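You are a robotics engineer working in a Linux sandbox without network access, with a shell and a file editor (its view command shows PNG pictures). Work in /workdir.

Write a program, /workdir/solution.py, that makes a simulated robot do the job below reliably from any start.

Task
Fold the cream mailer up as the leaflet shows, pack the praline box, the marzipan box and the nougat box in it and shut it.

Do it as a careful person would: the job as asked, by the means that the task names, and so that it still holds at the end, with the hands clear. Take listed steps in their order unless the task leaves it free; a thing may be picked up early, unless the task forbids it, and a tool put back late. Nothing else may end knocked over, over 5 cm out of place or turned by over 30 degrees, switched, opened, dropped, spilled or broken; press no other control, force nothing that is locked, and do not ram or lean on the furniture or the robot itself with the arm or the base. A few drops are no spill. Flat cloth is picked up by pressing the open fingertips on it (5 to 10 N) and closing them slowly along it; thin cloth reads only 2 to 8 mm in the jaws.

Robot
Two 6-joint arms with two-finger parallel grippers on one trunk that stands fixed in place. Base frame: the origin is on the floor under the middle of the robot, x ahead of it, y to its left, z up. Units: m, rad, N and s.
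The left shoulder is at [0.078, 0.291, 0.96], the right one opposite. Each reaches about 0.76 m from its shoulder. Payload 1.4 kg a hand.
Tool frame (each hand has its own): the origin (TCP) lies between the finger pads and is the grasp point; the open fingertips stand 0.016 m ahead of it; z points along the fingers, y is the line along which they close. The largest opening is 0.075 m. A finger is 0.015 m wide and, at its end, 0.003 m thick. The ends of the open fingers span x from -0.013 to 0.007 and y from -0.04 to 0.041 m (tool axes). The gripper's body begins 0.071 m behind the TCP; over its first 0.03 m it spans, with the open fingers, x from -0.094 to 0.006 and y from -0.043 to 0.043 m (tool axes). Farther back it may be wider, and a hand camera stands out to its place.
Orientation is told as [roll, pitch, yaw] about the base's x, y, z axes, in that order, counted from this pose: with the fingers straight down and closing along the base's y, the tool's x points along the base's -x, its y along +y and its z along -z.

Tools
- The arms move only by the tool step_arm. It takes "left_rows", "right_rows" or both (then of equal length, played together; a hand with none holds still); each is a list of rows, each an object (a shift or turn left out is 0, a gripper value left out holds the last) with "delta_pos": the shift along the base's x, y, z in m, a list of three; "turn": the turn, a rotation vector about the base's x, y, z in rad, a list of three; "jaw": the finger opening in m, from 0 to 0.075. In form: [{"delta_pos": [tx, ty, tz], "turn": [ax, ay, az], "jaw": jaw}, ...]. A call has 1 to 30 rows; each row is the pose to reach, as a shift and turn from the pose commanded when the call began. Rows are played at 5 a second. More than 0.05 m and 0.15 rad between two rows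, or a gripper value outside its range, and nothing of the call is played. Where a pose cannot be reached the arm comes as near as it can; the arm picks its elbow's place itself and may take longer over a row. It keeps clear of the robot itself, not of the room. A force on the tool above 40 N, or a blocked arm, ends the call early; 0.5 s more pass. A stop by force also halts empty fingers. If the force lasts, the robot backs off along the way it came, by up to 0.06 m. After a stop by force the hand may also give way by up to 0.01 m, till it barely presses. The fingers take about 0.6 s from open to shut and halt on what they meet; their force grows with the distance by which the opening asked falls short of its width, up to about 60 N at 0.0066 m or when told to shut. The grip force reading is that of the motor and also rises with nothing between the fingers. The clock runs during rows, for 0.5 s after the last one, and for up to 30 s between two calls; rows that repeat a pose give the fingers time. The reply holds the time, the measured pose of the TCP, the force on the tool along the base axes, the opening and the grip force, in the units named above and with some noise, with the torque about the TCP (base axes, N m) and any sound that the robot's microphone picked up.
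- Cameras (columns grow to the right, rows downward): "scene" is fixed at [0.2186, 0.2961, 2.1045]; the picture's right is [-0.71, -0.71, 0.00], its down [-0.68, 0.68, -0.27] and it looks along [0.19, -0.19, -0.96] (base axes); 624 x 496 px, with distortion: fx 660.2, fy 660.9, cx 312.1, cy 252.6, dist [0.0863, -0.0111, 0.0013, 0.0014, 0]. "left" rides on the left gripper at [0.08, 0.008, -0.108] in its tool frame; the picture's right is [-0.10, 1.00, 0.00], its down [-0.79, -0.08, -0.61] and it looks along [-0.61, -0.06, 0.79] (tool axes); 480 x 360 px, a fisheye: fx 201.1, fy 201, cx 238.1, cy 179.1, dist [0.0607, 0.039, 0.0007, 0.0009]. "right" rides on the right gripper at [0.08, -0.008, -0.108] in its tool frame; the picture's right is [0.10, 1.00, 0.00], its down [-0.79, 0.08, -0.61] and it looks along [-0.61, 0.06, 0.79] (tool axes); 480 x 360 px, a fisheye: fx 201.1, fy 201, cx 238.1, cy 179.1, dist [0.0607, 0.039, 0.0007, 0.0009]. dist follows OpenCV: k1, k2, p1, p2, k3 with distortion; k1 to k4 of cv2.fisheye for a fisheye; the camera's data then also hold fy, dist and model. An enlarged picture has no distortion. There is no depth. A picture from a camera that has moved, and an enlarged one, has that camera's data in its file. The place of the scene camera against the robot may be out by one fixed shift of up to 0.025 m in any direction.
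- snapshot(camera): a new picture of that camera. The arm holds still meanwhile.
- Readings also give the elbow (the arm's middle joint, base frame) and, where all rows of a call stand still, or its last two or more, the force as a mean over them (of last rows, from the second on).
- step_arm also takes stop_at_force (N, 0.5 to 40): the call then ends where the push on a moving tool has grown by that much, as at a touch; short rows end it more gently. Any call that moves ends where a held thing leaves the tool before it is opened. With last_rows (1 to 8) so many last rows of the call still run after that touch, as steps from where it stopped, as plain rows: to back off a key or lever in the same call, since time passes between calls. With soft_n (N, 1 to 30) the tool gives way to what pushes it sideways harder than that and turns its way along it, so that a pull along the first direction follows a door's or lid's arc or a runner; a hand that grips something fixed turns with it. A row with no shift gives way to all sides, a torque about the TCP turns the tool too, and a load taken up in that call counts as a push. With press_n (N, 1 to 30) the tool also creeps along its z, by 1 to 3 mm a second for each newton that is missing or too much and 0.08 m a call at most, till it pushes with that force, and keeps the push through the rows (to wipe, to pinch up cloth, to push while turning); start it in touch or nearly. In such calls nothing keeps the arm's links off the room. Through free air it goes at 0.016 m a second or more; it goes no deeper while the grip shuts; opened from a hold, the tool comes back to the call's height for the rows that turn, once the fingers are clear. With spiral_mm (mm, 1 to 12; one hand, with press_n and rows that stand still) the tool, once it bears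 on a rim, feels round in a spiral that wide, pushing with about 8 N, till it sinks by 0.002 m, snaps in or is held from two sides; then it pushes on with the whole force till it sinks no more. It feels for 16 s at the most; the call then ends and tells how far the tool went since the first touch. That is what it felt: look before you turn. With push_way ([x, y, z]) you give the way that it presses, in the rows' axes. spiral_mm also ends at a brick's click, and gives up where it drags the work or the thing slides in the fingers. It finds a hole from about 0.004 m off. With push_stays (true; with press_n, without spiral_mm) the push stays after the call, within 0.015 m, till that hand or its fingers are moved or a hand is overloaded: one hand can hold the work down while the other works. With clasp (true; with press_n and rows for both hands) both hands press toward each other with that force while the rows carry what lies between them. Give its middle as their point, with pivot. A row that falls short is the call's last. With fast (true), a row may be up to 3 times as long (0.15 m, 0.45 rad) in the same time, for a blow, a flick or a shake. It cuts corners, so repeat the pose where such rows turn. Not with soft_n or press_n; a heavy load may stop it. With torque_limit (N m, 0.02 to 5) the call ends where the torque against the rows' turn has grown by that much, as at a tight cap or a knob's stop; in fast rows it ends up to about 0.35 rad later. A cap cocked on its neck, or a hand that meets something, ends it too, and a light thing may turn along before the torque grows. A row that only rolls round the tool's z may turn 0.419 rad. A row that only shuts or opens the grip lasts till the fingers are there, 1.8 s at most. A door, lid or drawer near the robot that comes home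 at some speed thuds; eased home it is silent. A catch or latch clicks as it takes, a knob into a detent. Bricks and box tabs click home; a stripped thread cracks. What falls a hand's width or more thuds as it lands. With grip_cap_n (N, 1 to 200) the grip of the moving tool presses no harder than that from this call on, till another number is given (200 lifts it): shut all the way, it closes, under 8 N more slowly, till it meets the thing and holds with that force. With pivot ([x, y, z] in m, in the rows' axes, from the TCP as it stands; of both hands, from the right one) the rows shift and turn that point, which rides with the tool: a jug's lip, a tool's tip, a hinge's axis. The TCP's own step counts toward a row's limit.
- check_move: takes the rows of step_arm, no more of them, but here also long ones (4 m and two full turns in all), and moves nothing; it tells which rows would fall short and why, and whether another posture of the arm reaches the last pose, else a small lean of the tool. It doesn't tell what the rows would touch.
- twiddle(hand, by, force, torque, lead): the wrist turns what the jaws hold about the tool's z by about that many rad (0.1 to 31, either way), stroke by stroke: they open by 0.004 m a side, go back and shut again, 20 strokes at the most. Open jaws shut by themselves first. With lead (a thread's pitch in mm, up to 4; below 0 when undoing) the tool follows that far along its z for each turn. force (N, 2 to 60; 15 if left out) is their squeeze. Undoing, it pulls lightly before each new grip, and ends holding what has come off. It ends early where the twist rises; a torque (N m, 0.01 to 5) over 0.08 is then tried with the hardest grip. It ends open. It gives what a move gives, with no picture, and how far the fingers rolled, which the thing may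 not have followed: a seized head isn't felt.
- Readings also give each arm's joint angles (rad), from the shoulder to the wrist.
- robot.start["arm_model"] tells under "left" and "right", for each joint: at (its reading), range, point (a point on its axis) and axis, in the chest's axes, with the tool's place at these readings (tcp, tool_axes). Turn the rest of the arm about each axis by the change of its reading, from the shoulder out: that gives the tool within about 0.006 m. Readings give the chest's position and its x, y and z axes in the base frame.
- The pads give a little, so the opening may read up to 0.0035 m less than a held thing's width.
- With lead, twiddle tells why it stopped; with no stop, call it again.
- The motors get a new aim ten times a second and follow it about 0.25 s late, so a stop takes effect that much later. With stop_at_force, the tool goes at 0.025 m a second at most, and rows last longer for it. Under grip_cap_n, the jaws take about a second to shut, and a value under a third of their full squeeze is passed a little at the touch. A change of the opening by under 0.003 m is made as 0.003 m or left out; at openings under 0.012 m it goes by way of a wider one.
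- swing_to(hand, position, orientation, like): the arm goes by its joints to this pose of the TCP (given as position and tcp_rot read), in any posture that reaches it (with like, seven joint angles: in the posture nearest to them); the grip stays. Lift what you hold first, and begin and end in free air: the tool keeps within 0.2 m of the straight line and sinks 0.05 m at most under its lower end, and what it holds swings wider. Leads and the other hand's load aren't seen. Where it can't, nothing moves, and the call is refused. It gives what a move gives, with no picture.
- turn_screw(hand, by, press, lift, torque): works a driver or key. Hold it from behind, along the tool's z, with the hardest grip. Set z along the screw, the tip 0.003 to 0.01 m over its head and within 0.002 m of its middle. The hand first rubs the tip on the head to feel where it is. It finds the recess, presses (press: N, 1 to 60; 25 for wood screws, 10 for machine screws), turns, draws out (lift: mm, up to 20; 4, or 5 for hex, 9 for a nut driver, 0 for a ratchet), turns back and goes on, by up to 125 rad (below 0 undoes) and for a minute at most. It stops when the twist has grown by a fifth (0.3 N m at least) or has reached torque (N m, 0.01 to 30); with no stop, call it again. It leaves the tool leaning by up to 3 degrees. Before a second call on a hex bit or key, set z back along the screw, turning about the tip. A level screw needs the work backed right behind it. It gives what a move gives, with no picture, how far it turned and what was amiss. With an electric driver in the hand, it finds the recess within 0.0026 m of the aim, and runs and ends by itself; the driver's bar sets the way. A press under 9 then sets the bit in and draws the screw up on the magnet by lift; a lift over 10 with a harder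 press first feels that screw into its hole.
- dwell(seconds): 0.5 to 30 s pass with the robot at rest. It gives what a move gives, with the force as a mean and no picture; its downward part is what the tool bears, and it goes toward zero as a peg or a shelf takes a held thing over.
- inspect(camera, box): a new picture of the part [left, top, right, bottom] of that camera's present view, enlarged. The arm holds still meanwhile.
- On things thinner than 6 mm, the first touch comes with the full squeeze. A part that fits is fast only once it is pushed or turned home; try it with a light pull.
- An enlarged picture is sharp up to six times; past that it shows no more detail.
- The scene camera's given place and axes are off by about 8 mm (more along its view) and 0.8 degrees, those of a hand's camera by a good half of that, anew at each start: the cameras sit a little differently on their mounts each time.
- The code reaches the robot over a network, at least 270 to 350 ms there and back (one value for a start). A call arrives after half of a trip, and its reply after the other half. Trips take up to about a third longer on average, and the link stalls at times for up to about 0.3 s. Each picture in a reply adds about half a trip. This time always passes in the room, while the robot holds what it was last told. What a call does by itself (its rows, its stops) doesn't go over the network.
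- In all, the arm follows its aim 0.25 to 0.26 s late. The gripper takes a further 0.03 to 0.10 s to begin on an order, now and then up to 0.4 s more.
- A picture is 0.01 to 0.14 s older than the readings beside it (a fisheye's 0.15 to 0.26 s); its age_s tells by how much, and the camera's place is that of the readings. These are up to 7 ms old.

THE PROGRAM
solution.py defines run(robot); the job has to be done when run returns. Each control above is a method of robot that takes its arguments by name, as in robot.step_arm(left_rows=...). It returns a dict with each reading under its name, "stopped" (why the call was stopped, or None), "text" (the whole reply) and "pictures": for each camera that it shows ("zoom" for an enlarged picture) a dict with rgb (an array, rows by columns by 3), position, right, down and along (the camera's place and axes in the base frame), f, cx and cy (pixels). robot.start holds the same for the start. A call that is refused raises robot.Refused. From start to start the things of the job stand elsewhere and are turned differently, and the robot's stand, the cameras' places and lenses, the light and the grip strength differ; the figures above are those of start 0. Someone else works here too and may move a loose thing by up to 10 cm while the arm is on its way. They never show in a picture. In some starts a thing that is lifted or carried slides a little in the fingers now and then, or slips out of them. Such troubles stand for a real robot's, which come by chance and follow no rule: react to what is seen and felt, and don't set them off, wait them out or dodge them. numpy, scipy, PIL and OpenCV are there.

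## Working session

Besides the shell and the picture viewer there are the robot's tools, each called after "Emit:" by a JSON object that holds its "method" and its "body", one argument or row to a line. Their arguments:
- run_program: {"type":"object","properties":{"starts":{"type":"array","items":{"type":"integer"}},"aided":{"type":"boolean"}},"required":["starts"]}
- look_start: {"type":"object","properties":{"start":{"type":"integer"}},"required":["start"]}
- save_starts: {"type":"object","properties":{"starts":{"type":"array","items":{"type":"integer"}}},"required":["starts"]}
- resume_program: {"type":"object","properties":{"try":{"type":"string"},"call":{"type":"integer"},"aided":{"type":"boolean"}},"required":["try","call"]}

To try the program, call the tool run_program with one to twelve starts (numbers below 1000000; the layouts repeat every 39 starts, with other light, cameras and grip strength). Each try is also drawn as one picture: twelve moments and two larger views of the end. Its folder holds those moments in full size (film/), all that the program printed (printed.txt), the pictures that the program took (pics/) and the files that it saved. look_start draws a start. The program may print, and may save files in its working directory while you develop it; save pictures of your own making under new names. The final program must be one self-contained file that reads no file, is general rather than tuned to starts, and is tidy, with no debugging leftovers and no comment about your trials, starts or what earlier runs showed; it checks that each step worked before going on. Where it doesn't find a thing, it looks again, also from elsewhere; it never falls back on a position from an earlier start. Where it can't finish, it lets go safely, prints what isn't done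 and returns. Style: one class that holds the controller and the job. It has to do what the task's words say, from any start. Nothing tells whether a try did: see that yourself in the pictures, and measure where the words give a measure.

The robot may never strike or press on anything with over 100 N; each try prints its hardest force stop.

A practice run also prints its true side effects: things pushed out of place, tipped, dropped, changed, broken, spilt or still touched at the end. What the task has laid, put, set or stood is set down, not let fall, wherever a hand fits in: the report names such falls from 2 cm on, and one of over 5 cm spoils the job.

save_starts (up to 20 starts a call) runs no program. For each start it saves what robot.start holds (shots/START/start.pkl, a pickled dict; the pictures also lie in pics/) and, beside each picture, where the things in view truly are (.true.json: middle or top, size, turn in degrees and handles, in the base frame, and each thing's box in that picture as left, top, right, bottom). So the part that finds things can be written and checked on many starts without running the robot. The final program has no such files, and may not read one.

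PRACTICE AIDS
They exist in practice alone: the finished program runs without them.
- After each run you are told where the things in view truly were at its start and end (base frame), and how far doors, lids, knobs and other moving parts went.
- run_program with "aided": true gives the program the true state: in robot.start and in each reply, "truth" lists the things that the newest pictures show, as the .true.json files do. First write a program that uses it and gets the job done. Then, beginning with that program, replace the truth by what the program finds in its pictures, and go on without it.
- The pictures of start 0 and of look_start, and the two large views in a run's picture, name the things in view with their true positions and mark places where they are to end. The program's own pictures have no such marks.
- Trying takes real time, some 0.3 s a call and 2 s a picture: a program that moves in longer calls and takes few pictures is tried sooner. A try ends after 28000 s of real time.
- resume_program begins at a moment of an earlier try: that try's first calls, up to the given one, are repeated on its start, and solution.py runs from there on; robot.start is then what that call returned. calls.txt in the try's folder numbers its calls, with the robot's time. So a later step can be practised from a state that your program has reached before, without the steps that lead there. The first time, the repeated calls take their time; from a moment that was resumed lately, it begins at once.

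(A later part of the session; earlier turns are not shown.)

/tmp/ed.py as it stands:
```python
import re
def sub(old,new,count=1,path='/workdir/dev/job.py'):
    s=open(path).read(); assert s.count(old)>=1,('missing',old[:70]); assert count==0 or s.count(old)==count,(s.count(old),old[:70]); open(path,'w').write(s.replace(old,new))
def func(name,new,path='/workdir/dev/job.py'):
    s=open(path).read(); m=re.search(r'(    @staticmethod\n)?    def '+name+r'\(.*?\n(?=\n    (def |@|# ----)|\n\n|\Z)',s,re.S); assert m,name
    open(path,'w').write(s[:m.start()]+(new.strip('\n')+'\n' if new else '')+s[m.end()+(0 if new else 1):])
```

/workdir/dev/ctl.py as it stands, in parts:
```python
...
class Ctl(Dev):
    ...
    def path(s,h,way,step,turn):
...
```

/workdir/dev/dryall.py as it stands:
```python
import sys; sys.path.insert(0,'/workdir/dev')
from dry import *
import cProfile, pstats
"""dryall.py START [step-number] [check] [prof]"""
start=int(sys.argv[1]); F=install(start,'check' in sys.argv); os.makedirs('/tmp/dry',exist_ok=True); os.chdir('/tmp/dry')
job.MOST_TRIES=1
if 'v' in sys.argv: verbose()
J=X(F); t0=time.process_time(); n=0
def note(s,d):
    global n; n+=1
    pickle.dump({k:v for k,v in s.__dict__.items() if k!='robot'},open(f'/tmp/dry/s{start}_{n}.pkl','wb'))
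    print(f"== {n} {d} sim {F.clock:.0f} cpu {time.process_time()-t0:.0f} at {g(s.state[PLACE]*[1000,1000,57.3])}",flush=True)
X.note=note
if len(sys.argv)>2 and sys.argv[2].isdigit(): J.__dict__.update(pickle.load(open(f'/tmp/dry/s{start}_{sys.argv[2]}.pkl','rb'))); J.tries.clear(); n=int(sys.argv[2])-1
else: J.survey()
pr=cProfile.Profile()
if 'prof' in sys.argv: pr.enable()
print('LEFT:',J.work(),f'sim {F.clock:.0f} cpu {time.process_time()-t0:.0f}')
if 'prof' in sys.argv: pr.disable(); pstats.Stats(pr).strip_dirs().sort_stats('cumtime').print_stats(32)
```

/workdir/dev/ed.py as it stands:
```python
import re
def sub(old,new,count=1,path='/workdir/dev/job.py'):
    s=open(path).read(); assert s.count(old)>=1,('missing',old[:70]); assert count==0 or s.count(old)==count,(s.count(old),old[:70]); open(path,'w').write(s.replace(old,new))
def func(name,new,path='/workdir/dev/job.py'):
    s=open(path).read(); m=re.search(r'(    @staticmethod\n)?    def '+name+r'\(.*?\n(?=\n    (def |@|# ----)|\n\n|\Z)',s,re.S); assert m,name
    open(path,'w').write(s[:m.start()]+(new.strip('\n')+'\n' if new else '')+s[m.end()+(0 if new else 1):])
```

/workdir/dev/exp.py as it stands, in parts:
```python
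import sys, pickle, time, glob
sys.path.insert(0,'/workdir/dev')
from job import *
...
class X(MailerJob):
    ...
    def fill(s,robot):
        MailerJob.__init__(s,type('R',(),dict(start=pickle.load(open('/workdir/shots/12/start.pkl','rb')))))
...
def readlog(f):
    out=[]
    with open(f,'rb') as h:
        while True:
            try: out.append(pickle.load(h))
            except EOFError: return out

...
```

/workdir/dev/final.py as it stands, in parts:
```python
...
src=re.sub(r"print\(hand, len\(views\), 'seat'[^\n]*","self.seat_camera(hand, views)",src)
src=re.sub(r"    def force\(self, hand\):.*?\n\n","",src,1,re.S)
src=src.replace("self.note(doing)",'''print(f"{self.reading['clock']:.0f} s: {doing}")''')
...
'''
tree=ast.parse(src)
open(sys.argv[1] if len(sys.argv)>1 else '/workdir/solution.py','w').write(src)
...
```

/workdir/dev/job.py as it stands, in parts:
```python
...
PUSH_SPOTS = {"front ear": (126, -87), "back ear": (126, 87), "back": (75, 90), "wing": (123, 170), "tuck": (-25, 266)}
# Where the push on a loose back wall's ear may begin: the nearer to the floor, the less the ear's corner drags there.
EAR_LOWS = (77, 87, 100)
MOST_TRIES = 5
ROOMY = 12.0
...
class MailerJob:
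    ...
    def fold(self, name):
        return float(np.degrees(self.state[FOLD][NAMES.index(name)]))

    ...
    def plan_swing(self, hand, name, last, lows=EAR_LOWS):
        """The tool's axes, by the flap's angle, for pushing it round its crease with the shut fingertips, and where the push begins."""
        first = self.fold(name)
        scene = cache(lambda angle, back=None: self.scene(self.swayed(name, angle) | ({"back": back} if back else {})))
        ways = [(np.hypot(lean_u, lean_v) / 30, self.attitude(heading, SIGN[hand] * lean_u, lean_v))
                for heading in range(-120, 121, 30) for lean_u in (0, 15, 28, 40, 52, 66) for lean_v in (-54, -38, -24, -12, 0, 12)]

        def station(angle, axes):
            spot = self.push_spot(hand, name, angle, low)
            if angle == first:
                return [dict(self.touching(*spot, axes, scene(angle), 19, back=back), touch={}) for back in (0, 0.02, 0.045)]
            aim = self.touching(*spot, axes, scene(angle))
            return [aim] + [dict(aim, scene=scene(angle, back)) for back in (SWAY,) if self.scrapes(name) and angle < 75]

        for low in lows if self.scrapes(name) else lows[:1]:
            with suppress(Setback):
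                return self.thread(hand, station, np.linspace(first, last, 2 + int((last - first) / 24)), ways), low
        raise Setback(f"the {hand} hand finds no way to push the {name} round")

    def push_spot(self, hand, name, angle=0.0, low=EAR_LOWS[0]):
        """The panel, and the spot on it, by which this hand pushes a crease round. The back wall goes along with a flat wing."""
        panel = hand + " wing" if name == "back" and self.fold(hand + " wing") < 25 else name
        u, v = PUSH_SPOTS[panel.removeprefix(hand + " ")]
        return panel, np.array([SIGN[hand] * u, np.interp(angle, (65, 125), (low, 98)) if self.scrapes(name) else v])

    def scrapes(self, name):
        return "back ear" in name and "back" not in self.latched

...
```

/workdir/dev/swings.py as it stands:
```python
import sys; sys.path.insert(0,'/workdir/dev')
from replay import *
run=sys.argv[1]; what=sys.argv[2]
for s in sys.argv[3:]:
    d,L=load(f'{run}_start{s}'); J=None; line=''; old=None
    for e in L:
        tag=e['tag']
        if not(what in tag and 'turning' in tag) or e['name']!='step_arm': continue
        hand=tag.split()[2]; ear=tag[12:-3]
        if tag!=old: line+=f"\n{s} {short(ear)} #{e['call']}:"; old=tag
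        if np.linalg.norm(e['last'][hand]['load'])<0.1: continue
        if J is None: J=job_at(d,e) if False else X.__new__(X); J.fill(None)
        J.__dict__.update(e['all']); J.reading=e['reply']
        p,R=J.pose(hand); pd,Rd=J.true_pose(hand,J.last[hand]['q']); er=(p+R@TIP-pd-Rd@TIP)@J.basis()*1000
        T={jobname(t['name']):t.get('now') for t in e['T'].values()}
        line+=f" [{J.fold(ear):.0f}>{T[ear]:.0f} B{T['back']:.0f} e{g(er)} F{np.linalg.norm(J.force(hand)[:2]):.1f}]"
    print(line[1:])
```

```bash
cd /workdir && for d in runs/07[01]_start*; do echo -n "${d:5} "; grep -h "swing right back ear" $d/out.txt | cut -c22-100 | tr '\n' '|'; echo; done; sed -n '/    def thread/,/    def touching/p' dev/job.py; python3 dev/swings.py 071 "right back" 17 20 21 25 2>&1 | cut -c1-900; python3 dev/swings.py 070 "right back" 1 4 11 14 16 24 28 2>&1 | cut -c1-330
```

```text
070_start1 77 91,-0,41 91,16,39 91,16,39 91,16,39 78,-18,60 76,-35,54 46,-39,80 46,-39,80 |
070_start10 
070_start11 77 91,16,39 78,18,60 78,18,60 78,18,60 78,18,60 78,-18,60 64,-19,75 46,-39,80 2|77 91,16,39 78,18,60 78,18,60 78,18,60 78,18,60 78,-18,60 64,-19,75 46,-39,80 2|
070_start13 
070_start14 87 91,-0,41 78,18,60 78,18,60 78,18,60 79,-0,62 64,-19,75 64,-19,75 46,-39,80 4|
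070_start16 87 64,-0,77 64,19,75 64,19,75 64,19,75 64,0,77 64,-19,75 47,-20,86 47,-20,86 46|
070_start2 
070_start24 87 91,16,39 91,16,39 91,16,39 91,16,39 91,0,41 76,-35,54 62,-37,69 46,-39,80 46|87 91,16,39 91,16,39 91,16,39 91,16,39 91,0,41 76,-35,54 62,-37,69 46,-39,80 46|
070_start28 77 91,16,39 78,18,60 78,18,60 78,18,60 78,18,60 78,-18,60 64,-19,75 46,-39,80 4|
070_start4 77 91,16,39 91,16,39 91,16,39 91,16,39 79,-0,62 76,-35,54 62,-37,69 46,-39,80 2|77 46,-39,80 46,-39,80 25,-40,88 25,-40,88 25,-40,88|
070_start6 
070_start8 
071_start17 100 62,-37,69 64,0,77 64,-0,77 64,-19,75 64,-19,75 64,-19,75 46,-39,80 46,-39,8|77 78,-18,60 79,0,62 79,-0,62 76,-35,54 62,-37,69 46,-39,80 25,-40,88 25,-40,88|
071_start18 77 91,16,39 91,16,39 91,16,39 91,16,39 78,-18,60 76,-35,54 76,-35,54 62,-37,69 |
071_start20 100 64,-0,77 64,19,75 64,19,75 64,19,75 47,-20,86 47,-20,86 47,-20,86 47,-20,86|77 79,0,62 78,18,60 78,-18,60 76,-35,54 76,-35,54 46,-39,80 25,-40,88 25,-40,88|
071_start21 87 47,-0,88 47,20,86 47,20,86 47,20,86 64,0,77 62,-37,69 62,-37,69 62,-37,69 62|77 47,20,86 64,0,77 62,-37,69 62,-37,69 62,-37,69 62,-37,69 60,-57,57|
071_start22 
071_start23 87 47,-0,88 47,20,86 47,20,86 64,19,75 64,0,77 64,-19,75 64,-19,75 46,-39,80 46|
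071_start25 87 91,-0,41 78,18,60 78,18,60 78,18,60 79,-0,62 64,-19,75 64,-19,75 46,-39,80 2|77 76,-35,54 76,-35,54 76,-35,54 62,-37,69 46,-39,80 46,-39,80 46,-39,80|
071_start26 77 91,-0,41 91,16,39 91,16,39 91,16,39 76,-35,54 76,-35,54 62,-37,69 46,-39,80 |
071_start27 87 64,-0,77 64,19,75 64,19,75 64,-0,77 64,-19,75 64,-19,75 64,-19,75 46,-39,80 |
071_start29 87 47,20,86 47,20,86 47,20,86 64,0,77 64,-19,75 64,-19,75 46,-39,80 46,-39,80 4|
071_start30 77 91,16,39 78,18,60 78,18,60 78,18,60 78,18,60 78,-18,60 64,-19,75 46,-39,80 2|
071_start31 
    def thread(self, hand, station, keys, ways):
        """The tool's axes by angle, clear of everything and changing little; station gives the aims for an angle and axes."""
        costs, axes = np.array([way[0] for way in ways]), np.array([way[1] for way in ways])
        apart = np.arccos(np.clip((np.einsum("aij,bij->ab", axes, axes) - 1) / 2, -1, 1))
        apart = np.where(apart < 0.62, 5 * apart + 8 * apart ** 2, np.inf)
        tolls, near, other = np.full((len(keys), len(ways)), np.inf), np.ones(len(ways), bool), self.obstacle(OTHER[hand])
        for toll, key in zip(tolls, keys):
            for k in np.flatnonzero(near):
                aims = station(key, axes[k])
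                if clear := self.bodies(hand, aims, other):
                    toll[k] = costs[k] + (ROOMY - clear[0]) ** 2 / ROOMY + aims[0]["cost"]
            near = (apart[toll < np.inf] < np.inf).any(0)

        @cache
        def blocked(i, first, second):
            turning = Slerp(keys[i:i + 2], Rotation.from_matrix(axes[[first, second]]))
            return not self.bodies(hand, [station(angle, turning(angle).as_matrix())[0] for angle in np.linspace(*keys[i:i + 2], 7)[1:-1]], other)

        links = np.array([apart] * (len(keys) - 1))
        for _ in range(300):
            total, before = tolls[0], []
            for link, toll in zip(links, tolls[1:]):
                sums = total[:, None] + link
                total, before = sums.min(0) + toll, [sums.argmin(0)] + before
            if total.min() == np.inf:
                break
            picks = [total.argmin()]
            for best in before:
                picks.insert(0, best[picks[0]])
            faults = [link for link in zip(range(len(links)), picks, picks[1:]) if blocked(*link)]
            if not faults:
                return Slerp(keys, Rotation.from_matrix(axes[picks]))
            links[tuple(np.transpose(faults))] = np.inf
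        raise Setback(f"the {hand} hand finds no way round")

    def touching(self, name, spot, axes, scene, gap=0.0, force=0.0, back=0.0, **more):
17 RBE #187: [-21>-9 B87 e-1,0,-1 F1.2] [-10>8 B94 e-2,-3,-1 F1.6] [10>19 B97 e1,1,-0 F1.1] [31>19 B97 e3,13,3 F3.4] [52>20 B98 e2,11,4 F5.1] [52>20 B101 e2,8,2 F5.9] [52>20 B110 e1,10,7 F6.6] [73>19 B112 e-0,8,5 F7.6] [73>19 B116 e-0,4,3 F7.7] [73>2 B133 e2,-7,-4 F7.1] [94>2 B133 e3,-6,-5 F7.2] [94>2 B133 e3,-6,-5 F7.9] [94>2 B132 e22,2,-13 F15.5] [114>2 B124 e13,6,-6 F13.5] [114>2 B122 e-7,1,5 F7.4] [114>1 B129 e-11,-4,6 F5.7] [135>1 B129 e-10,-4,5 F4.2] [135>1 B129 e-9,-3,4 F4.3] [135>1 B128 e-4,-4,-1 F1.8] [156>1 B127 e-2,-1,0 F0.8] [156>1 B127 e-1,1,0 F0.5] [3>12 B86 e-0,1,-1 F1.0] [14>36 B87 e-0,-1,-3 F1.2] [36>61 B87 e-2,-3,2 F1.0] [58>76 B87 e2,3,0 F1.2] [79>100 B81 e2,0,-1 F1.6] [101>125 B74 e-1,0,1 F0.5] [123>146 B74 e1,1,0 F0.9] [145>156 B74 e1,0,1 F0.9]
20 RBE #184: [-40>-27 B83 e-1,1,3 F0.2] [-29>-9 B92 e-2,-1,-2 F1.1] [-7>-2 B99 e-2,1,1 F0.8] [15>11 B102 e0,6,3 F1.9] [36>11 B102 e-1,10,6 F3.1] [58>11 B102 e-1,6,4 F3.8] [58>11 B102 e10,8,2 F6.0] [80>11 B102 e10,6,1 F9.3] [80>1 B102 e-3,-5,-3 F6.2] [80>-1 B135 e5,-2,-7 F7.9] [102>-1 B134 e4,-1,-7 F8.1] [102>-2 B136 e0,-10,-12 F4.3] [123>-2 B135 e0,-9,-11 F2.1] [123>-2 B129 e-0,-5,-5 F2.5] [123>-2 B126 e4,-5,-2 F4.4] [145>-2 B126 e-4,3,7 F3.2] [156>-2 B126 e-4,2,6 F2.2] [156>-2 B126 e-4,1,6 F1.8] [156>-2 B126 e-4,1,6 F1.6] [-3>9 B83 e-0,1,2 F0.9] [8>32 B83 e1,-3,-5 F0.7] [29>54 B83 e-3,-2,1 F1.4] [50>71 B83 e1,2,2 F1.0] [71>95 B83 e-0,2,3 F0.4] [93>116 B81 e1,1,-2 F0.5] [114>139 B81 e2,-2,-2 F0.3] [135>166 B81 e-1,4,3 F0.1] [156>166 B81 e-2,2,1 F0.5] [156>164 B81 e-1,0,1 F1.2]
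21 RBE #210: [-38>-22 B87 e-2,1,2 F0.7] [-28>1 B91 e-1,-4,-7 F1.0] [-6>12 B93 e-1,1,0 F0.9] [16>30 B95 e1,4,0 F1.3] [37>45 B94 e4,9,4 F3.1] [59>49 B93 e2,6,3 F4.1] [59>36 B89 e-8,-15,-2 F0.1] [80>36 B89 e-2,-4,-2 F1.6] [80>34 B83 e3,4,0 F0.6] [102>34 B83 e0,4,4 F0.4] [124>30 B82 e1,3,0 F0.6] [145>24 B82 e2,-0,-1 F0.9] [156>24 B82 e1,0,-2 F0.2] [156>24 B82 e1,0,-2 F0.4] [28>46 B82 e-2,-1,1 F0.8] [38>68 B82 e-4,-1,3 F1.1] [60>78 B82 e3,5,1 F1.4] [81>104 B82 e1,-1,-1 F0.9] [103>128 B81 e-0,0,1 F0.7] [124>155 B81 e-1,1,2 F0.7] [145>163 B81 e1,0,-1 F1.4]
25 RBE #180: [-37>-16 B84 e1,-4,-3 F0.4] [-26>-0 B88 e-1,-2,-4 F0.4] [-5>23 B88 e-1,-1,-0 F0.7] [17>37 B94 e-2,2,4 F1.7] [38>38 B94 e4,14,4 F3.9] [59>39 B94 e4,11,3 F5.8] [59>80 B88 e-12,-23,3 F0.6] [40>54 B87 e-1,-3,-0 F0.7] [50>73 B87 e-0,-0,-1 F1.0] [71>92 B87 e1,3,1 F0.4] [93>111 B80 e4,1,-2 F1.6] [114>143 B80 e-3,0,3 F1.3] [135>164 B80 e-0,1,-0 F0.6]
1 RBE #168: [-23>-16 B83 e0,-0,-0 F0.3] [-2>7 B83 e-1,-5,-4 F0.4] [19>23 B83 e-1,0,1 F0.6] [40>43 B83 e-1,2,-1 F1.2] [61>66 B84 e-2,-1,2 F1.2] [82>82 B84 e2,3,1 F1.0] [103>102 B80 e3,-0,-2 F1.2] [124>131 B80 e-1,1,2 F1.2] [145>151 B80 e-0,-1,0 F1.3] [156>163 B80 e-1,1,0 F0.9]
4 RBE #212: [-27>-18 B83 e-1,-2,-4 F0.8] [-5>-0 B83 e1,-1,-1 F0.4] [16>18 B83 e-0,1,1 F0.5] [38>44 B84 e-0,-2,1 F0.8] [59>66 B85 e-1,-0,1 F1.4] [81>84 B85 e0,6,3 F0.8] [102>107 B83 e-0,-1,-1 F1.2] [124>125 B81 e4,-2,2 F0.1] [145>157 B80 e-4,3,6 F0.7] [156>87 B81 e-3,5,5 F0.7] [156>83 B81 e0,2,-0 F0.3] [156>83 B81 e-1,1,-0 F0.7] 
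11 RBE #174: [-28>-15 B82 e3,-4,-1 F0.9] [-6>-0 B84 e-1,-3,-6 F1.5] [16>23 B84 e-1,1,-1 F0.7] [37>40 B84 e1,2,-1 F1.5] [59>70 B84 e-2,-3,2 F1.3] [80>88 B84 e0,4,2 F1.0] [102>105 B83 e4,-1,-3 F2.8] [124>139 B80 e-5,3,8 F1.5] [124>139 B81 e-4,3,6 F1.1] [124>140 B81 e-5,2,5 F0.3] [145>160 B81 e-3,2,1 F1.4] [156>152 B81 e11,-7,-13 F
14 RBE #156: [-26>-20 B84 e-1,0,1 F0.3] [-5>8 B84 e1,-6,-11 F0.2] [-5>5 B84 e2,-2,-4 F0.9] [17>18 B88 e-2,1,2 F0.5] [38>38 B94 e-2,-0,4 F1.1] [59>38 B94 e3,14,3 F3.1] [59>64 B93 e-2,-5,-1 F2.4] [81>84 B85 e-2,-13,-1 F1.4] [81>88 B81 e-2,-5,-0 F0.8] [102>102 B81 e4,4,-3 F1.5] [124>136 B80 e-1,2,6 F1.2] [145>155 B80 e-0,-0,-1 F1.6
16 RBE #167: [-29>-20 B84 e-1,2,3 F0.9] [-8>1 B88 e-0,-3,-3 F1.0] [14>18 B89 e-0,-1,0 F1.1] [36>34 B93 e0,1,0 F1.4] [58>46 B93 e3,9,2 F3.2] [58>60 B93 e-1,1,1 F2.7] [80>87 B92 e-2,-7,1 F2.1] [101>105 B89 e2,1,-3 F0.8] [123>126 B81 e1,-3,-4 F0.9] [145>157 B81 e-1,2,4 F1.5] [156>168 B81 e-1,2,2 F1.1] [156>168 B81 e-0,3,2 F1.4] [15
24 RBE #218: [-28>-17 B83 e1,-2,-4 F1.4] [-6>-2 B88 e-1,-1,1 F1.0] [15>18 B88 e-1,-1,0 F0.7] [37>41 B90 e-1,-1,0 F1.3] [59>64 B90 e-2,-1,1 F1.0] [80>78 B88 e4,5,-1 F1.1] [102>115 B80 e-5,3,4 F0.8] [124>128 B80 e2,0,-1 F1.0] [145>153 B80 e2,1,0 F1.4] [156>164 B80 e0,1,1 F0.7]
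28 RBE #162: [-28>-25 B83 e1,1,-3 F0.6] [-6>-5 B87 e-1,-1,2 F0.7] [15>14 B87 e-3,4,2 F0.7] [37>37 B87 e1,-1,-2 F1.4] [59>61 B87 e-1,-1,3 F1.9] [80>83 B87 e0,-0,-0 F0.5] [102>102 B84 e3,2,-2 F1.0] [124>129 B80 e0,1,5 F1.7] [145>158 B80 e-6,2,6 F2.1] [145>158 B80 e-4,3,4 F0.7] [156>162 B80 e3,-1,-3 F1.9] [156>162 B80 e3,-2,-7 F0.4
```

```bash
cd /workdir && export OMP_NUM_THREADS=1 && cat > /tmp/e3.py <<'EOF'
import sys; sys.path.insert(0,'/workdir/dev')
from ed import *
sub('''np.interp(angle, (65, 125), (low, 98)) if self.scrapes(name) else v])''','''np.interp(angle, *low) if self.scrapes(name) else v])''')
sub('''# Where the push on a loose back wall's ear may begin: the nearer to the floor, the less the ear's corner drags there.
EAR_LOWS = (77, 87, 100)
''','''# Where a loose back wall's ear may be pushed, by its angle: the nearer to the floor, the less the ear's corner drags there.
EAR_LOWS = (((65, 125), (77, 98)), ((-30, -5, 65, 125), (100, 77, 77, 98)), ((-15, 15, 65, 125), (100, 77, 77, 98)), ((65, 125), (87, 98)))
''')
EOF
python3 /tmp/e3.py; cat > /tmp/c11.py <<'EOF'
import sys; sys.path.insert(0,'/workdir/dev')
from exp import *
import glob
P={'77':((65,125),(77,98)),'87>-10':((-35,-10,65,125),(87,77,77,98)),'87>10':((-15,10,65,125),(87,77,77,98)),'100>-5':((-30,-5,65,125),(100,77,77,98)),'100>15':((-15,15,65,125),(100,77,77,98)),'87':((65,125),(87,98))}
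for run in sys.argv[1:]:
    d=glob.glob(f'/workdir/runs/{run}')[0]; L=readlog(d+'/log.pkl')
    i=[k for k,e in enumerate(L) if e['tag']=='turning the right back ear in'][0]; e=L[i]
    J=X.__new__(X); J.fill(None); J.__dict__.update(e['all']); J.__dict__.update(last=L[i-1]['all']['last']); J.reading=L[i-1]['all']['reading']
    o=f"{run} RBE{J.fold('right back ear'):.0f} B{J.fold('back'):.0f} L{J.fold('lid'):.0f}"
    for n,p in P.items():
        t=time.process_time()
        try: J.plan_swing('right','right back ear',156,(p,)); r='OK'
        except Setback:
            J.daring=4.
            try: J.plan_swing('right','right back ear',156,(p,)); r='ok'
            except Setback: r='--'
            J.daring=0.
        o+=f' | {n} {r} {time.process_time()-t:.1f}'
    print(o,flush=True)
EOF
python3 /tmp/c11.py 071_start17 071_start20 071_start21 071_start23 > /tmp/a.txt 2>&1 & python3 /tmp/c11.py 071_start25 071_start27 071_start29 070_start16 070_start24 > /tmp/b.txt 2>&1; wait; cat /tmp/a.txt /tmp/b.txt
```

```text
071_start17 RBE-21 B79 L-23 | 77 ok 2.9 | 87>-10 ok 2.8 | 87>10 ok 2.8 | 100>-5 ok 3.2 | 100>15 OK 1.5 | 87 ok 3.3
071_start20 RBE-40 B80 L-30 | 77 ok 2.9 | 87>-10 ok 3.0 | 87>10 ok 3.1 | 100>-5 OK 1.6 | 100>15 OK 1.8 | 87 ok 3.7
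071_start21 RBE-39 B81 L-10 | 77 ok 3.8 | 87>-10 ok 5.2 | 87>10 OK 1.8 | 100>-5 OK 1.8 | 100>15 OK 1.9 | 87 OK 2.5
071_start23 RBE-40 B85 L-30 | 77 ok 3.6 | 87>-10 ok 3.7 | 87>10 OK 1.8 | 100>-5 OK 2.0 | 100>15 OK 2.2 | 87 OK 2.6
071_start25 RBE-39 B83 L-29 | 77 ok 3.5 | 87>-10 OK 1.7 | 87>10 OK 1.8 | 100>-5 OK 1.8 | 100>15 OK 2.0 | 87 OK 2.6
071_start27 RBE-40 B84 L-32 | 77 ok 3.6 | 87>-10 ok 3.7 | 87>10 OK 1.8 | 100>-5 OK 1.9 | 100>15 OK 2.1 | 87 OK 2.4
071_start29 RBE-34 B84 L-27 | 77 ok 4.2 | 87>-10 OK 1.4 | 87>10 OK 1.6 | 100>-5 OK 1.5 | 100>15 OK 1.8 | 87 OK 2.2
070_start16 RBE-39 B84 L-30 | 77 ok 3.7 | 87>-10 OK 1.7 | 87>10 OK 1.9 | 100>-5 OK 1.9 | 100>15 OK 2.2 | 87 OK 2.7
070_start24 RBE-37 B85 L-29 | 77 ok 4.7 | 87>-10 OK 1.6 | 87>10 OK 1.7 | 100>-5 OK 1.8 | 100>15 OK 1.9 | 87 OK 2.6
```

```bash
cd /workdir && export OMP_NUM_THREADS=1 && python3 - <<'EOF'
import sys; sys.path.insert(0,'/workdir/dev')
from ed import *
sub('''EAR_LOWS = (((65, 125), (77, 98)), ((-30, -5, 65, 125), (100, 77, 77, 98)), ((-15, 15, 65, 125), (100, 77, 77, 98)), ((65, 125), (87, 98)))
''','''EAR_LOWS = [((low_by - 25, low_by, 65, 125), (first, 77, 77, 98)) for first, low_by in ((77, -10), (87, -10), (100, -5), (100, 12))]
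''')
sub('''for pushing it round its crease with the shut fingertips, and where the push begins."""''','''for pushing it round its crease with the shut fingertips, and where they push."""''')
EOF
sed -i 's/src,1,re.S)/src,count=1,flags=re.S)/' dev/final.py; cp dev/job.py dev/job_ctx23b.py; python3 dev/final.py /tmp/final_test.py
cat > /tmp/dryfinal.py <<'EOF'
import sys, importlib.util
spec=importlib.util.spec_from_file_location('job','/tmp/final_test.py'); job=importlib.util.module_from_spec(spec); sys.modules['job']=job; spec.loader.exec_module(job)
sys.argv=['dryall.py',sys.argv[1]]; exec(open('/workdir/dev/dryall.py').read())
EOF
(timeout 150 python3 /tmp/dryfinal.py 20 > /tmp/dry20.txt 2>&1 &); cat /tmp/c8.py | head -30; timeout 150 python3 /tmp/dryfinal.py 36 > /tmp/dry36.txt 2>&1; sleep 2; tail -4 /tmp/dry20.txt /tmp/dry36.txt
```

```text
unused globals []
unknown names set()
unknown attributes set() unused attributes set() unused methods {'__init__', 'do'}
['print(f"{self.reading[\'clock\']:.0f} s: {doing}")', 'print(f"Setback in {doing}: {setback}.")', 'print(f"Setback in {undone}: {setback}.")', 'print(f"Not done: {undone}, and all that follows it." if undone else "The mailer is folded, packed and shut.")']
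2651 lines; longest 161
import sys; sys.path.insert(0,'/workdir/dev')
from exp import *
import json,glob,time
np.set_printoptions(precision=3,suppress=True)
for run in sys.argv[1:]:
  d='/workdir/runs/'+run; log=readlog(d+'/log.pkl')
  for hand in HANDS:
    J=X.__new__(X); J.fill(None); J.__dict__.update(log[0]['all']); J.T={}
    scene=[e for e in log if e['name']=='snapshot'][1]; J.state[PLACE]=[e for e in log if e['state'][42]>0][0]['state'][PLACE]
    files=sorted(glob.glob(d+f'/pics/*{hand}.png'))[1:]; views=[]
    for f in files:
        pic=json.load(open(f[:-4]+'.json')); pic['rgb']=cv2.imread(f)[...,::-1].copy()
        J.reading=dict(J.reading,left_width=.075,right_width=.075)
        J.last[hand]=dict(J.last[hand],q=J.chain[hand]['rest']); v=J.make_view(hand,pic); views.append(v)
        if len(views)==6: break
    views=views[-1:]+views[:-1]
    J.seat_camera(hand,views); J.loosen(50,20); t=time.time(); print(run[-7:],hand[0],end=' '); J.square_wrist(hand,views); print(f'{time.time()-t:.1f}s',end=' ')
    for _ in range(2): views=[v for v in views if not J.take_bearings(v)]
    print('->',g(J.state[ARM[hand]][:6]*100),'| was',g(log[min(len(log)-1,120)]['state'][ARM[hand]][:6]*100))
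tail: option used in invalid context -- 4
```

```bash
cd /workdir && tail -n 4 /tmp/dry20.txt; tail -n 4 /tmp/dry36.txt; grep -c "Setback" /tmp/dry20.txt /tmp/dry36.txt; python3 dev/final.py >/dev/null; cp solution.py dev/solution_072.py; sed -n '/    def calibrate/,/    def square_wrist/p;/    def roll_side/,/    def find_top/p' solution.py; sed -n '80,88p' solution.py
```

```text
837 s: folding the tuck
924 s: folding the right wing
978 s: shutting the lid
LEFT: None sim 1067 cpu 61
809 s: folding the tuck
895 s: folding the right wing
950 s: shutting the lid
LEFT: None sim 1039 cpu 57
/tmp/dry20.txt:0
/tmp/dry36.txt:0
    def calibrate(self, hand):
        """Picture the flat blank from several postures of the arm, until it has lain still meanwhile and the pictures fit."""
        for _ in range(4):
            (before, camera), views = self.overview(), []
            self.state[PLACE] = before
            for way in SURVEY_WAYS:
                if self.get_to(hand, self.vantage(hand, self.world(np.array([0, 50, 0])) - (0.02, 0.04 * SIGN[hand], 0), *way)):
                    views.append(self.snap(hand))
            self.park(hand)
            views.insert(0, self.snap(hand))
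            after, second = self.overview()
            if self.apart(before, after) < (0.02 if camera == second else 0.05):
                self.seat_camera(hand, views)
                self.loosen(50, 20)
                self.square_wrist(hand, views)
                for _ in range(2):
                    views = [view for view in views if not self.take_bearings(view)]
                if len(views) < 3:
                    return
        raise Setback(f"the {hand} hand's pictures do not fit the blank")

    def square_wrist(self, hand, views):
    def roll_side(self, hand):
        """See that the back wall is upright, tip the mailer to get under the side, and roll that up over the ears."""
        other = OTHER[hand]
        if "back" not in self.latched and self.fold("back") < 86:
            self.swing_flap(hand, "back", PAST_UPRIGHT)
            self.set_folds({"back": 86, hand + " wing": max(6, self.fold(hand + " wing"))})
            self.look()
        way = self.insist(self.plan_roll, hand, self.obstacle(other))[0]
        come, work, clamp = self.roll_aims(hand, *way)
        self.steer(other, [self.holding(other, come[0]["scene"], 8 * (sum(self.fold(hand + part) for part in SIDE) > 45), rows=5)], tries=1)
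        self.go_to(hand, come[0])
        self.steer(hand, come[:2])
        self.move({hand: come[2:]}, trimmed=True)
        self.move({other: [self.holding(other, self.scene({}), 8, rows=5)], hand: [dict(work[0], rows=5)]})
        self.check_pinch(other)
        self.move({hand: work[1:]})
        self.clamp_side(hand, work[-1], *clamp)

    def clamp_side(self, hand, astride, shut, seat, drag, leave):
        """Squeeze the rolled side wall flat, then slide down it with a light grip, so that its tabs go into their slots."""
        for again in range(3):
            self.move({hand: [dict(astride, rows=5)] * bool(again) + [shut, seat]})
            self.move({hand: [drag] * 2}, cap=GENTLE)
            eased = dict(drag, point=np.r_[drag["point"][:2], max(self.tip(hand)[2], TABLE + 0.007)], load=np.zeros(6))
            self.move({hand: [dict(eased, rows=7), dict(eased, rows=2), dict(eased, jaw=0.028, rows=5, ease=True)]}, cap=GENTLE)
            if self.clicks >= 2:
                break
        self.move({hand: [leave]})

    def find_top(self, hand, u, v, scenes, bodies, inset=0.0):
ELBOW_ROOM = 0.036
SURVEY_WAYS = [(0.24, 0, 10, 0), (0.17, 8, 8, 0), (0.13, 15, 20, 70), (0.13, 25, -10, -35), (0.14, 15, 45, 0)]
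LOOKOUTS = [(0.25, 0.52, 0), (0.32, 0.2, 0), (0.4, 0.1, 14)]
VIAS = [(0, 0.1, 0.24), (-0.06, 0.2, 0.2), (-0.08, 0.1, 0.3)]
SEARCH_SPOTS = [(0.47, -0.22), (0.36, -0.24), (0.58, -0.2), (0.45, -0.05), (0.3, -0.14), (0.47, -0.36), (0.42, 0.12)]



def turn(vector):
```

```bash
cd /workdir && sed -i 's|^tree=ast.parse(src)|src=re.sub(r"\\n{4,}","\\n\\n\\n",src); tree=ast.parse(src)|' dev/final.py && python3 dev/final.py | tail -n 1 && cp solution.py dev/solution_072.py && python3 -c "
import runpy; m=runpy.run_path('/workdir/solution.py'); print(m['run'])"
```

```text
2650 lines; longest 161
<function run at 0x7fa609c67880>
```

Emit:
{"method": "run_program", "body": {
  "starts": [110,111,112,113,114,115,116,117,118,119],
  "aided": false
}}

```text
start 110: the program ran to its end; ended at 1617 s after 568 calls; force stops 0; side effects: none; picture: runs/072_start110/film.png
truly, at the start (base frame, m): cream mailer middle [0.403, 0.035, 0.721], turned 24.0 degrees; praline box middle [0.49, -0.252, 0.739], turned -39.0 degrees; cream mailer inside top [0.401, 0.039, 0.723], turned 24.0 degrees; marzipan box middle [0.551, -0.301, 0.738], turned -39.0 degrees; nougat box middle [0.612, -0.35, 0.738], turned -39.0 degrees; cream mailer left back ear middle [0.269, 0.068, 0.721], turned to 0.0 degrees (shut 90.0, open 0.0); cream mailer back wall middle [0.368, 0.114, 0.721], turned to -0.0 degrees (shut 90.0, open 0.0); cream mailer left outer wall middle [0.293, -0.013, 0.721], turned to -0.0 degrees (shut 90.0, open 0.0); cream mailer left lid wing middle [0.243, 0.15, 0.721], turned to 0.0 degrees (shut 90.0, open 0.0); cream mailer lid middle [0.334, 0.19, 0.721], turned to -0.0 degrees (shut 90.0, open 0.0); cream mailer left wall top middle [0.261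, -0.027, 0.721], turned to -0.0 degrees (shut 90.0, open 0.0); cream mailer left inner wall middle [0.23, -0.041, 0.721], turned to -0.0 degrees (shut 90.0, open 0.0); cream mailer left front ear middle [0.337, -0.086, 0.721], turned to -0.0 degrees (shut 90.0, open 0.0); cream mailer front wall middle [0.437, -0.043, 0.721], turned to 0.0 degrees (shut 90.0, open 0.0); cream mailer right back ear middle [0.468, 0.156, 0.721], turned to 0.0 degrees (shut 90.0, open 0.0); cream mailer right outer wall middle [0.513, 0.084, 0.721], turned to -0.0 degrees (shut 90.0, open 0.0)
truly, at the end (base frame, m): cream mailer left wall top middle [0.377, 0.185, 0.785], turned to 81.7 degrees (shut 90.0, open 0.0); cream mailer right wall top middle [0.38, 0.015, 0.785], turned to 81.3 degrees (shut 90.0, open 0.0); cream mailer left lid wing middle [0.378, 0.176, 0.759], turned to 92.1 degrees (shut 90.0, open 0.0); cream mailer left outer wall middle [0.377, 0.189, 0.753], turned to 89.6 degrees (shut 90.0, open 0.0); cream mailer right lid wing middle [0.381, 0.024, 0.759], turned to 91.2 degrees (shut 90.0, open 0.0); cream mailer left inner wall middle [0.377, 0.182, 0.755], turned to 97.6 degrees (shut 90.0, open 0.0); cream mailer right outer wall middle [0.38, 0.012, 0.753], turned to 89.6 degrees (shut 90.0, open 0.0); cream mailer right inner wall middle [0.38, 0.019, 0.755], turned to 97.9 degrees (shut 90.0, open 0.0); cream mailer lid middle [0.379, 0.1, 0.782], turned to 91.3 degrees (shut 90.0, open 0.0); cream mailer front wall middle [0.324, 0.099, 0.753], turned to 89.2 degrees (shut 90.0, open 0.0); cream mailer tuck flap middle [0.327, 0.099, 0.752], turned to 88.3 degrees (shut 90.0, open 0.0); cream mailer back wall middle [0.432, 0.101, 0.753], turned to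 91.2 degrees (shut 90.0, open 0.0); treats board middle [0.551, -0.301, 0.725], turned -39.0 degrees
truly, parts that move: cream mailer left back ear turns from 90 (shut) to 0 (open) degrees: 0 at the start, -69.9 to 158.8 on the way, 89.5 at the end; cream mailer back wall turns from 90 (shut) to 0 (open) degrees: -0 at the start, -0 to 158.4 on the way, 91.2 at the end; cream mailer left outer wall turns from 90 (shut) to 0 (open) degrees: -0 at the start, -0 to 90.4 on the way, 89.6 at the end; cream mailer left lid wing turns from 90 (shut) to 0 (open) degrees: 0 at the start, 0 to 167.8 on the way, 92.1 at the end; cream mailer lid turns from 90 (shut) to 0 (open) degrees: -0 at the start, -57.3 to 91.3 on the way, 91.3 at the end; cream mailer left wall top turns from 90 (shut) to 0 (open) degrees: -0 at the start, -0 to 98.1 on the way, 81.7 at the end; cream mailer left inner wall turns from 90 (shut) to 0 (open) degrees: -0 at the start, -0 to 102.7 on the way, 97.6 at the end; cream mailer left front ear turns from 90 (shut) to 0 (open) degrees: -0 at the start, -0 to 155.8 on the way, 89.5 at the end
92 s: raising the wing
310 s: raising the back wall
456 s: raising the front wall
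520 s: holding the front wall for the right side
603 s: turning the right front ear in
633 s: turning the right back ear in
683 s: rolling the right side up
763 s: pressing the right side home
775 s: holding the front wall for the left side
799 s: turning the left front ear in
832 s: turning the left back ear in
872 s: rolling the left side up
917 s: pressing the left side home
929 s: packing the praline box
Setback in packing the praline box: the praline box is not where it was.
967 s: packing the praline box
Setback in packing the praline box: the praline box is not where it was.
1012 s: packing the praline box
Setback in packing the praline box: the praline box is not where it was.
1056 s: packing the praline box
1147 s: packing the marzipan box
1226 s: packing the nougat box
1307 s: folding the tuck
1424 s: folding the right wing
1493 s: shutting the lid
The mailer is folded, packed and shut.

start 111: the program ran to its end; ended at 1091 s after 335 calls; force stops 0; side effects: none; picture: runs/072_start111/film.png
truly, at the start (base frame, m): cream mailer middle [0.393, 0.125, 0.721], turned 39.0 degrees; praline box middle [0.46, -0.234, 0.739], turned -61.0 degrees; cream mailer inside top [0.391, 0.128, 0.723], turned 39.0 degrees; marzipan box middle [0.498, -0.302, 0.738], turned -61.0 degrees; nougat box middle [0.536, -0.37, 0.738], turned -61.0 degrees; cream mailer left wall top middle [0.273, 0.027, 0.721], turned to 0.0 degrees (shut 90.0, open 0.0); cream mailer left outer wall middle [0.3, 0.049, 0.721], turned to -0.0 degrees (shut 90.0, open 0.0); cream mailer left inner wall middle [0.247, 0.006, 0.721], turned to 0.0 degrees (shut 90.0, open 0.0); cream mailer left back ear middle [0.256, 0.122, 0.721], turned to 0.0 degrees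 (shut 90.0, open 0.0); cream mailer left front ear middle [0.362, -0.009, 0.721], turned to -0.0 degrees (shut 90.0, open 0.0); cream mailer back wall middle [0.339, 0.191, 0.721], turned to -0.0 degrees (shut 90.0, open 0.0); cream mailer left lid wing middle [0.208, 0.193, 0.721], turned to 0.0 degrees (shut 90.0, open 0.0); cream mailer front wall middle [0.447, 0.059, 0.721], turned to 0.0 degrees (shut 90.0, open 0.0); cream mailer lid middle [0.286, 0.256, 0.721], turned to -0.0 degrees (shut 90.0, open 0.0); cream mailer right back ear middle [0.425, 0.259, 0.721], turned to 0.0 degrees (shut 90.0, open 0.0); cream mailer right outer wall middle [0.486, 0.201, 0.721], turned to -0.0 degrees (shut 90.0, open 0.0)
truly, at the end (base frame, m): cream mailer middle [0.396, 0.112, 0.721], turned -90.0 degrees; praline box middle [0.46, -0.234, 0.739], turned -61.0 degrees; cream mailer inside top [0.4, 0.112, 0.723], turned -90.0 degrees; marzipan box middle [0.498, -0.302, 0.738], turned -61.0 degrees; nougat box middle [0.536, -0.37, 0.738], turned -61.0 degrees; cream mailer left front ear middle [0.327, 0.221, 0.748], turned to 1.1 degrees (shut 90.0, open 0.0); cream mailer front wall middle [0.326, 0.112, 0.748], turned to 59.3 degrees (shut 90.0, open 0.0); cream mailer right lid wing middle [0.485, 0.012, 0.829], turned to 5.6 degrees (shut 90.0, open 0.0); cream mailer left outer wall middle [0.396, 0.232, 0.722], turned to 0.4 degrees (shut 90.0, open 0.0); cream mailer right inner wall middle [0.396, 0.012, 0.787], turned to 70.9 degrees (shut 90.0, open 0.0); cream mailer left wall top middle [0.397, 0.267, 0.722], turned to 1.1 degrees (shut 90.0, open 0.0); cream mailer left lid wing middle [0.488, 0.212, 0.827], turned to -1.0 degrees (shut 90.0, open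 0.0); cream mailer right wall top middle [0.396, -0.017, 0.774], turned to 38.7 degrees (shut 90.0, open 0.0); cream mailer left inner wall middle [0.397, 0.301, 0.723], turned to 0.2 degrees (shut 90.0, open 0.0); cream mailer left back ear middle [0.469, 0.215, 0.75], turned to -38.7 degrees (shut 90.0, open 0.0); cream mailer right front ear middle [0.347, 0.026, 0.76], turned to 87.7 degrees (shut 90.0, open 0.0)
truly, parts that move: cream mailer left wall top turns from 90 (shut) to 0 (open) degrees: 0 at the start, 0 to 4.5 on the way, 1.1 at the end; cream mailer left outer wall turns from 90 (shut) to 0 (open) degrees: -0 at the start, -0 to 3.3 on the way, 0.4 at the end; cream mailer left inner wall turns from 90 (shut) to 0 (open) degrees: 0 at the start, 0 to 0.2 on the way, 0.2 at the end; cream mailer left back ear turns from 90 (shut) to 0 (open) degrees: 0 at the start, -71.1 to 0.1 on the way, -38.7 at the end; cream mailer left front ear turns from 90 (shut) to 0 (open) degrees: -0 at the start, -0 to 1.2 on the way, 1.1 at the end; cream mailer back wall turns from 90 (shut) to 0 (open) degrees: -0 at the start, -0 to 158.8 on the way, 83.7 at the end; cream mailer left lid wing turns from 90 (shut) to 0 (open) degrees: 0 at the start, -1.1 to 0.1 on the way, -1 at the end; cream mailer front wall turns from 90 (shut) to 0 (open) degrees: 0 at the start, 0 to 117.9 on the way, 59.3 at the end
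112 s: raising the wing
360 s: raising the back wall
504 s: raising the front wall
566 s: holding the front wall for the right side
598 s: turning the right front ear in
632 s: turning the right back ear in
679 s: rolling the right side up
754 s: rolling the right side up
857 s: rolling the right side up
931 s: rolling the right side up
1004 s: rolling the right side up
Not done: rolling the right side up, and all that follows it.

start 112: the program ran to its end; ended at 1347 s after 479 calls; force stops 0; side effects: none; picture: runs/072_start112/film.png
truly, at the start (base frame, m): cream mailer middle [0.485, 0.151, 0.721], turned -119.0 degrees; praline box middle [0.483, -0.327, 0.739], turned 90.0 degrees; cream mailer inside top [0.488, 0.149, 0.723], turned -119.0 degrees; marzipan box middle [0.483, -0.249, 0.738], turned 90.0 degrees; nougat box middle [0.482, -0.171, 0.738], turned 90.0 degrees; treats board middle [0.483, -0.249, 0.725], turned 90.0 degrees; cream mailer right inner wall middle [0.392, -0.014, 0.721], turned to 0.0 degrees (shut 90.0, open 0.0); cream mailer right wall top middle [0.409, 0.016, 0.721], turned to 0.0 degrees (shut 90.0, open 0.0); cream mailer right outer wall middle [0.426, 0.047, 0.721], turned to -0.0 degrees (shut 90.0, open 0.0); cream mailer right front ear middle [0.358, 0.097, 0.721], turned to -0.0 degrees (shut 90.0, open 0.0); cream mailer right back ear middle [0.505, 0.015, 0.721], turned to 0.0 degrees (shut 90.0, open 0.0); cream mailer front wall middle [0.41, 0.193, 0.721], turned to 0.0 degrees (shut 90.0, open 0.0); cream mailer right lid wing middle [0.584, -0.019, 0.721], turned to 0.0 degrees (shut 90.0, open 0.0); cream mailer left front ear middle [0.464, 0.287, 0.721], turned to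 -0.0 degrees (shut 90.0, open 0.0); cream mailer back wall middle [0.559, 0.11, 0.721], turned to -0.0 degrees (shut 90.0, open 0.0); cream mailer lid middle [0.633, 0.069, 0.721], turned to -0.0 degrees (shut 90.0, open 0.0)
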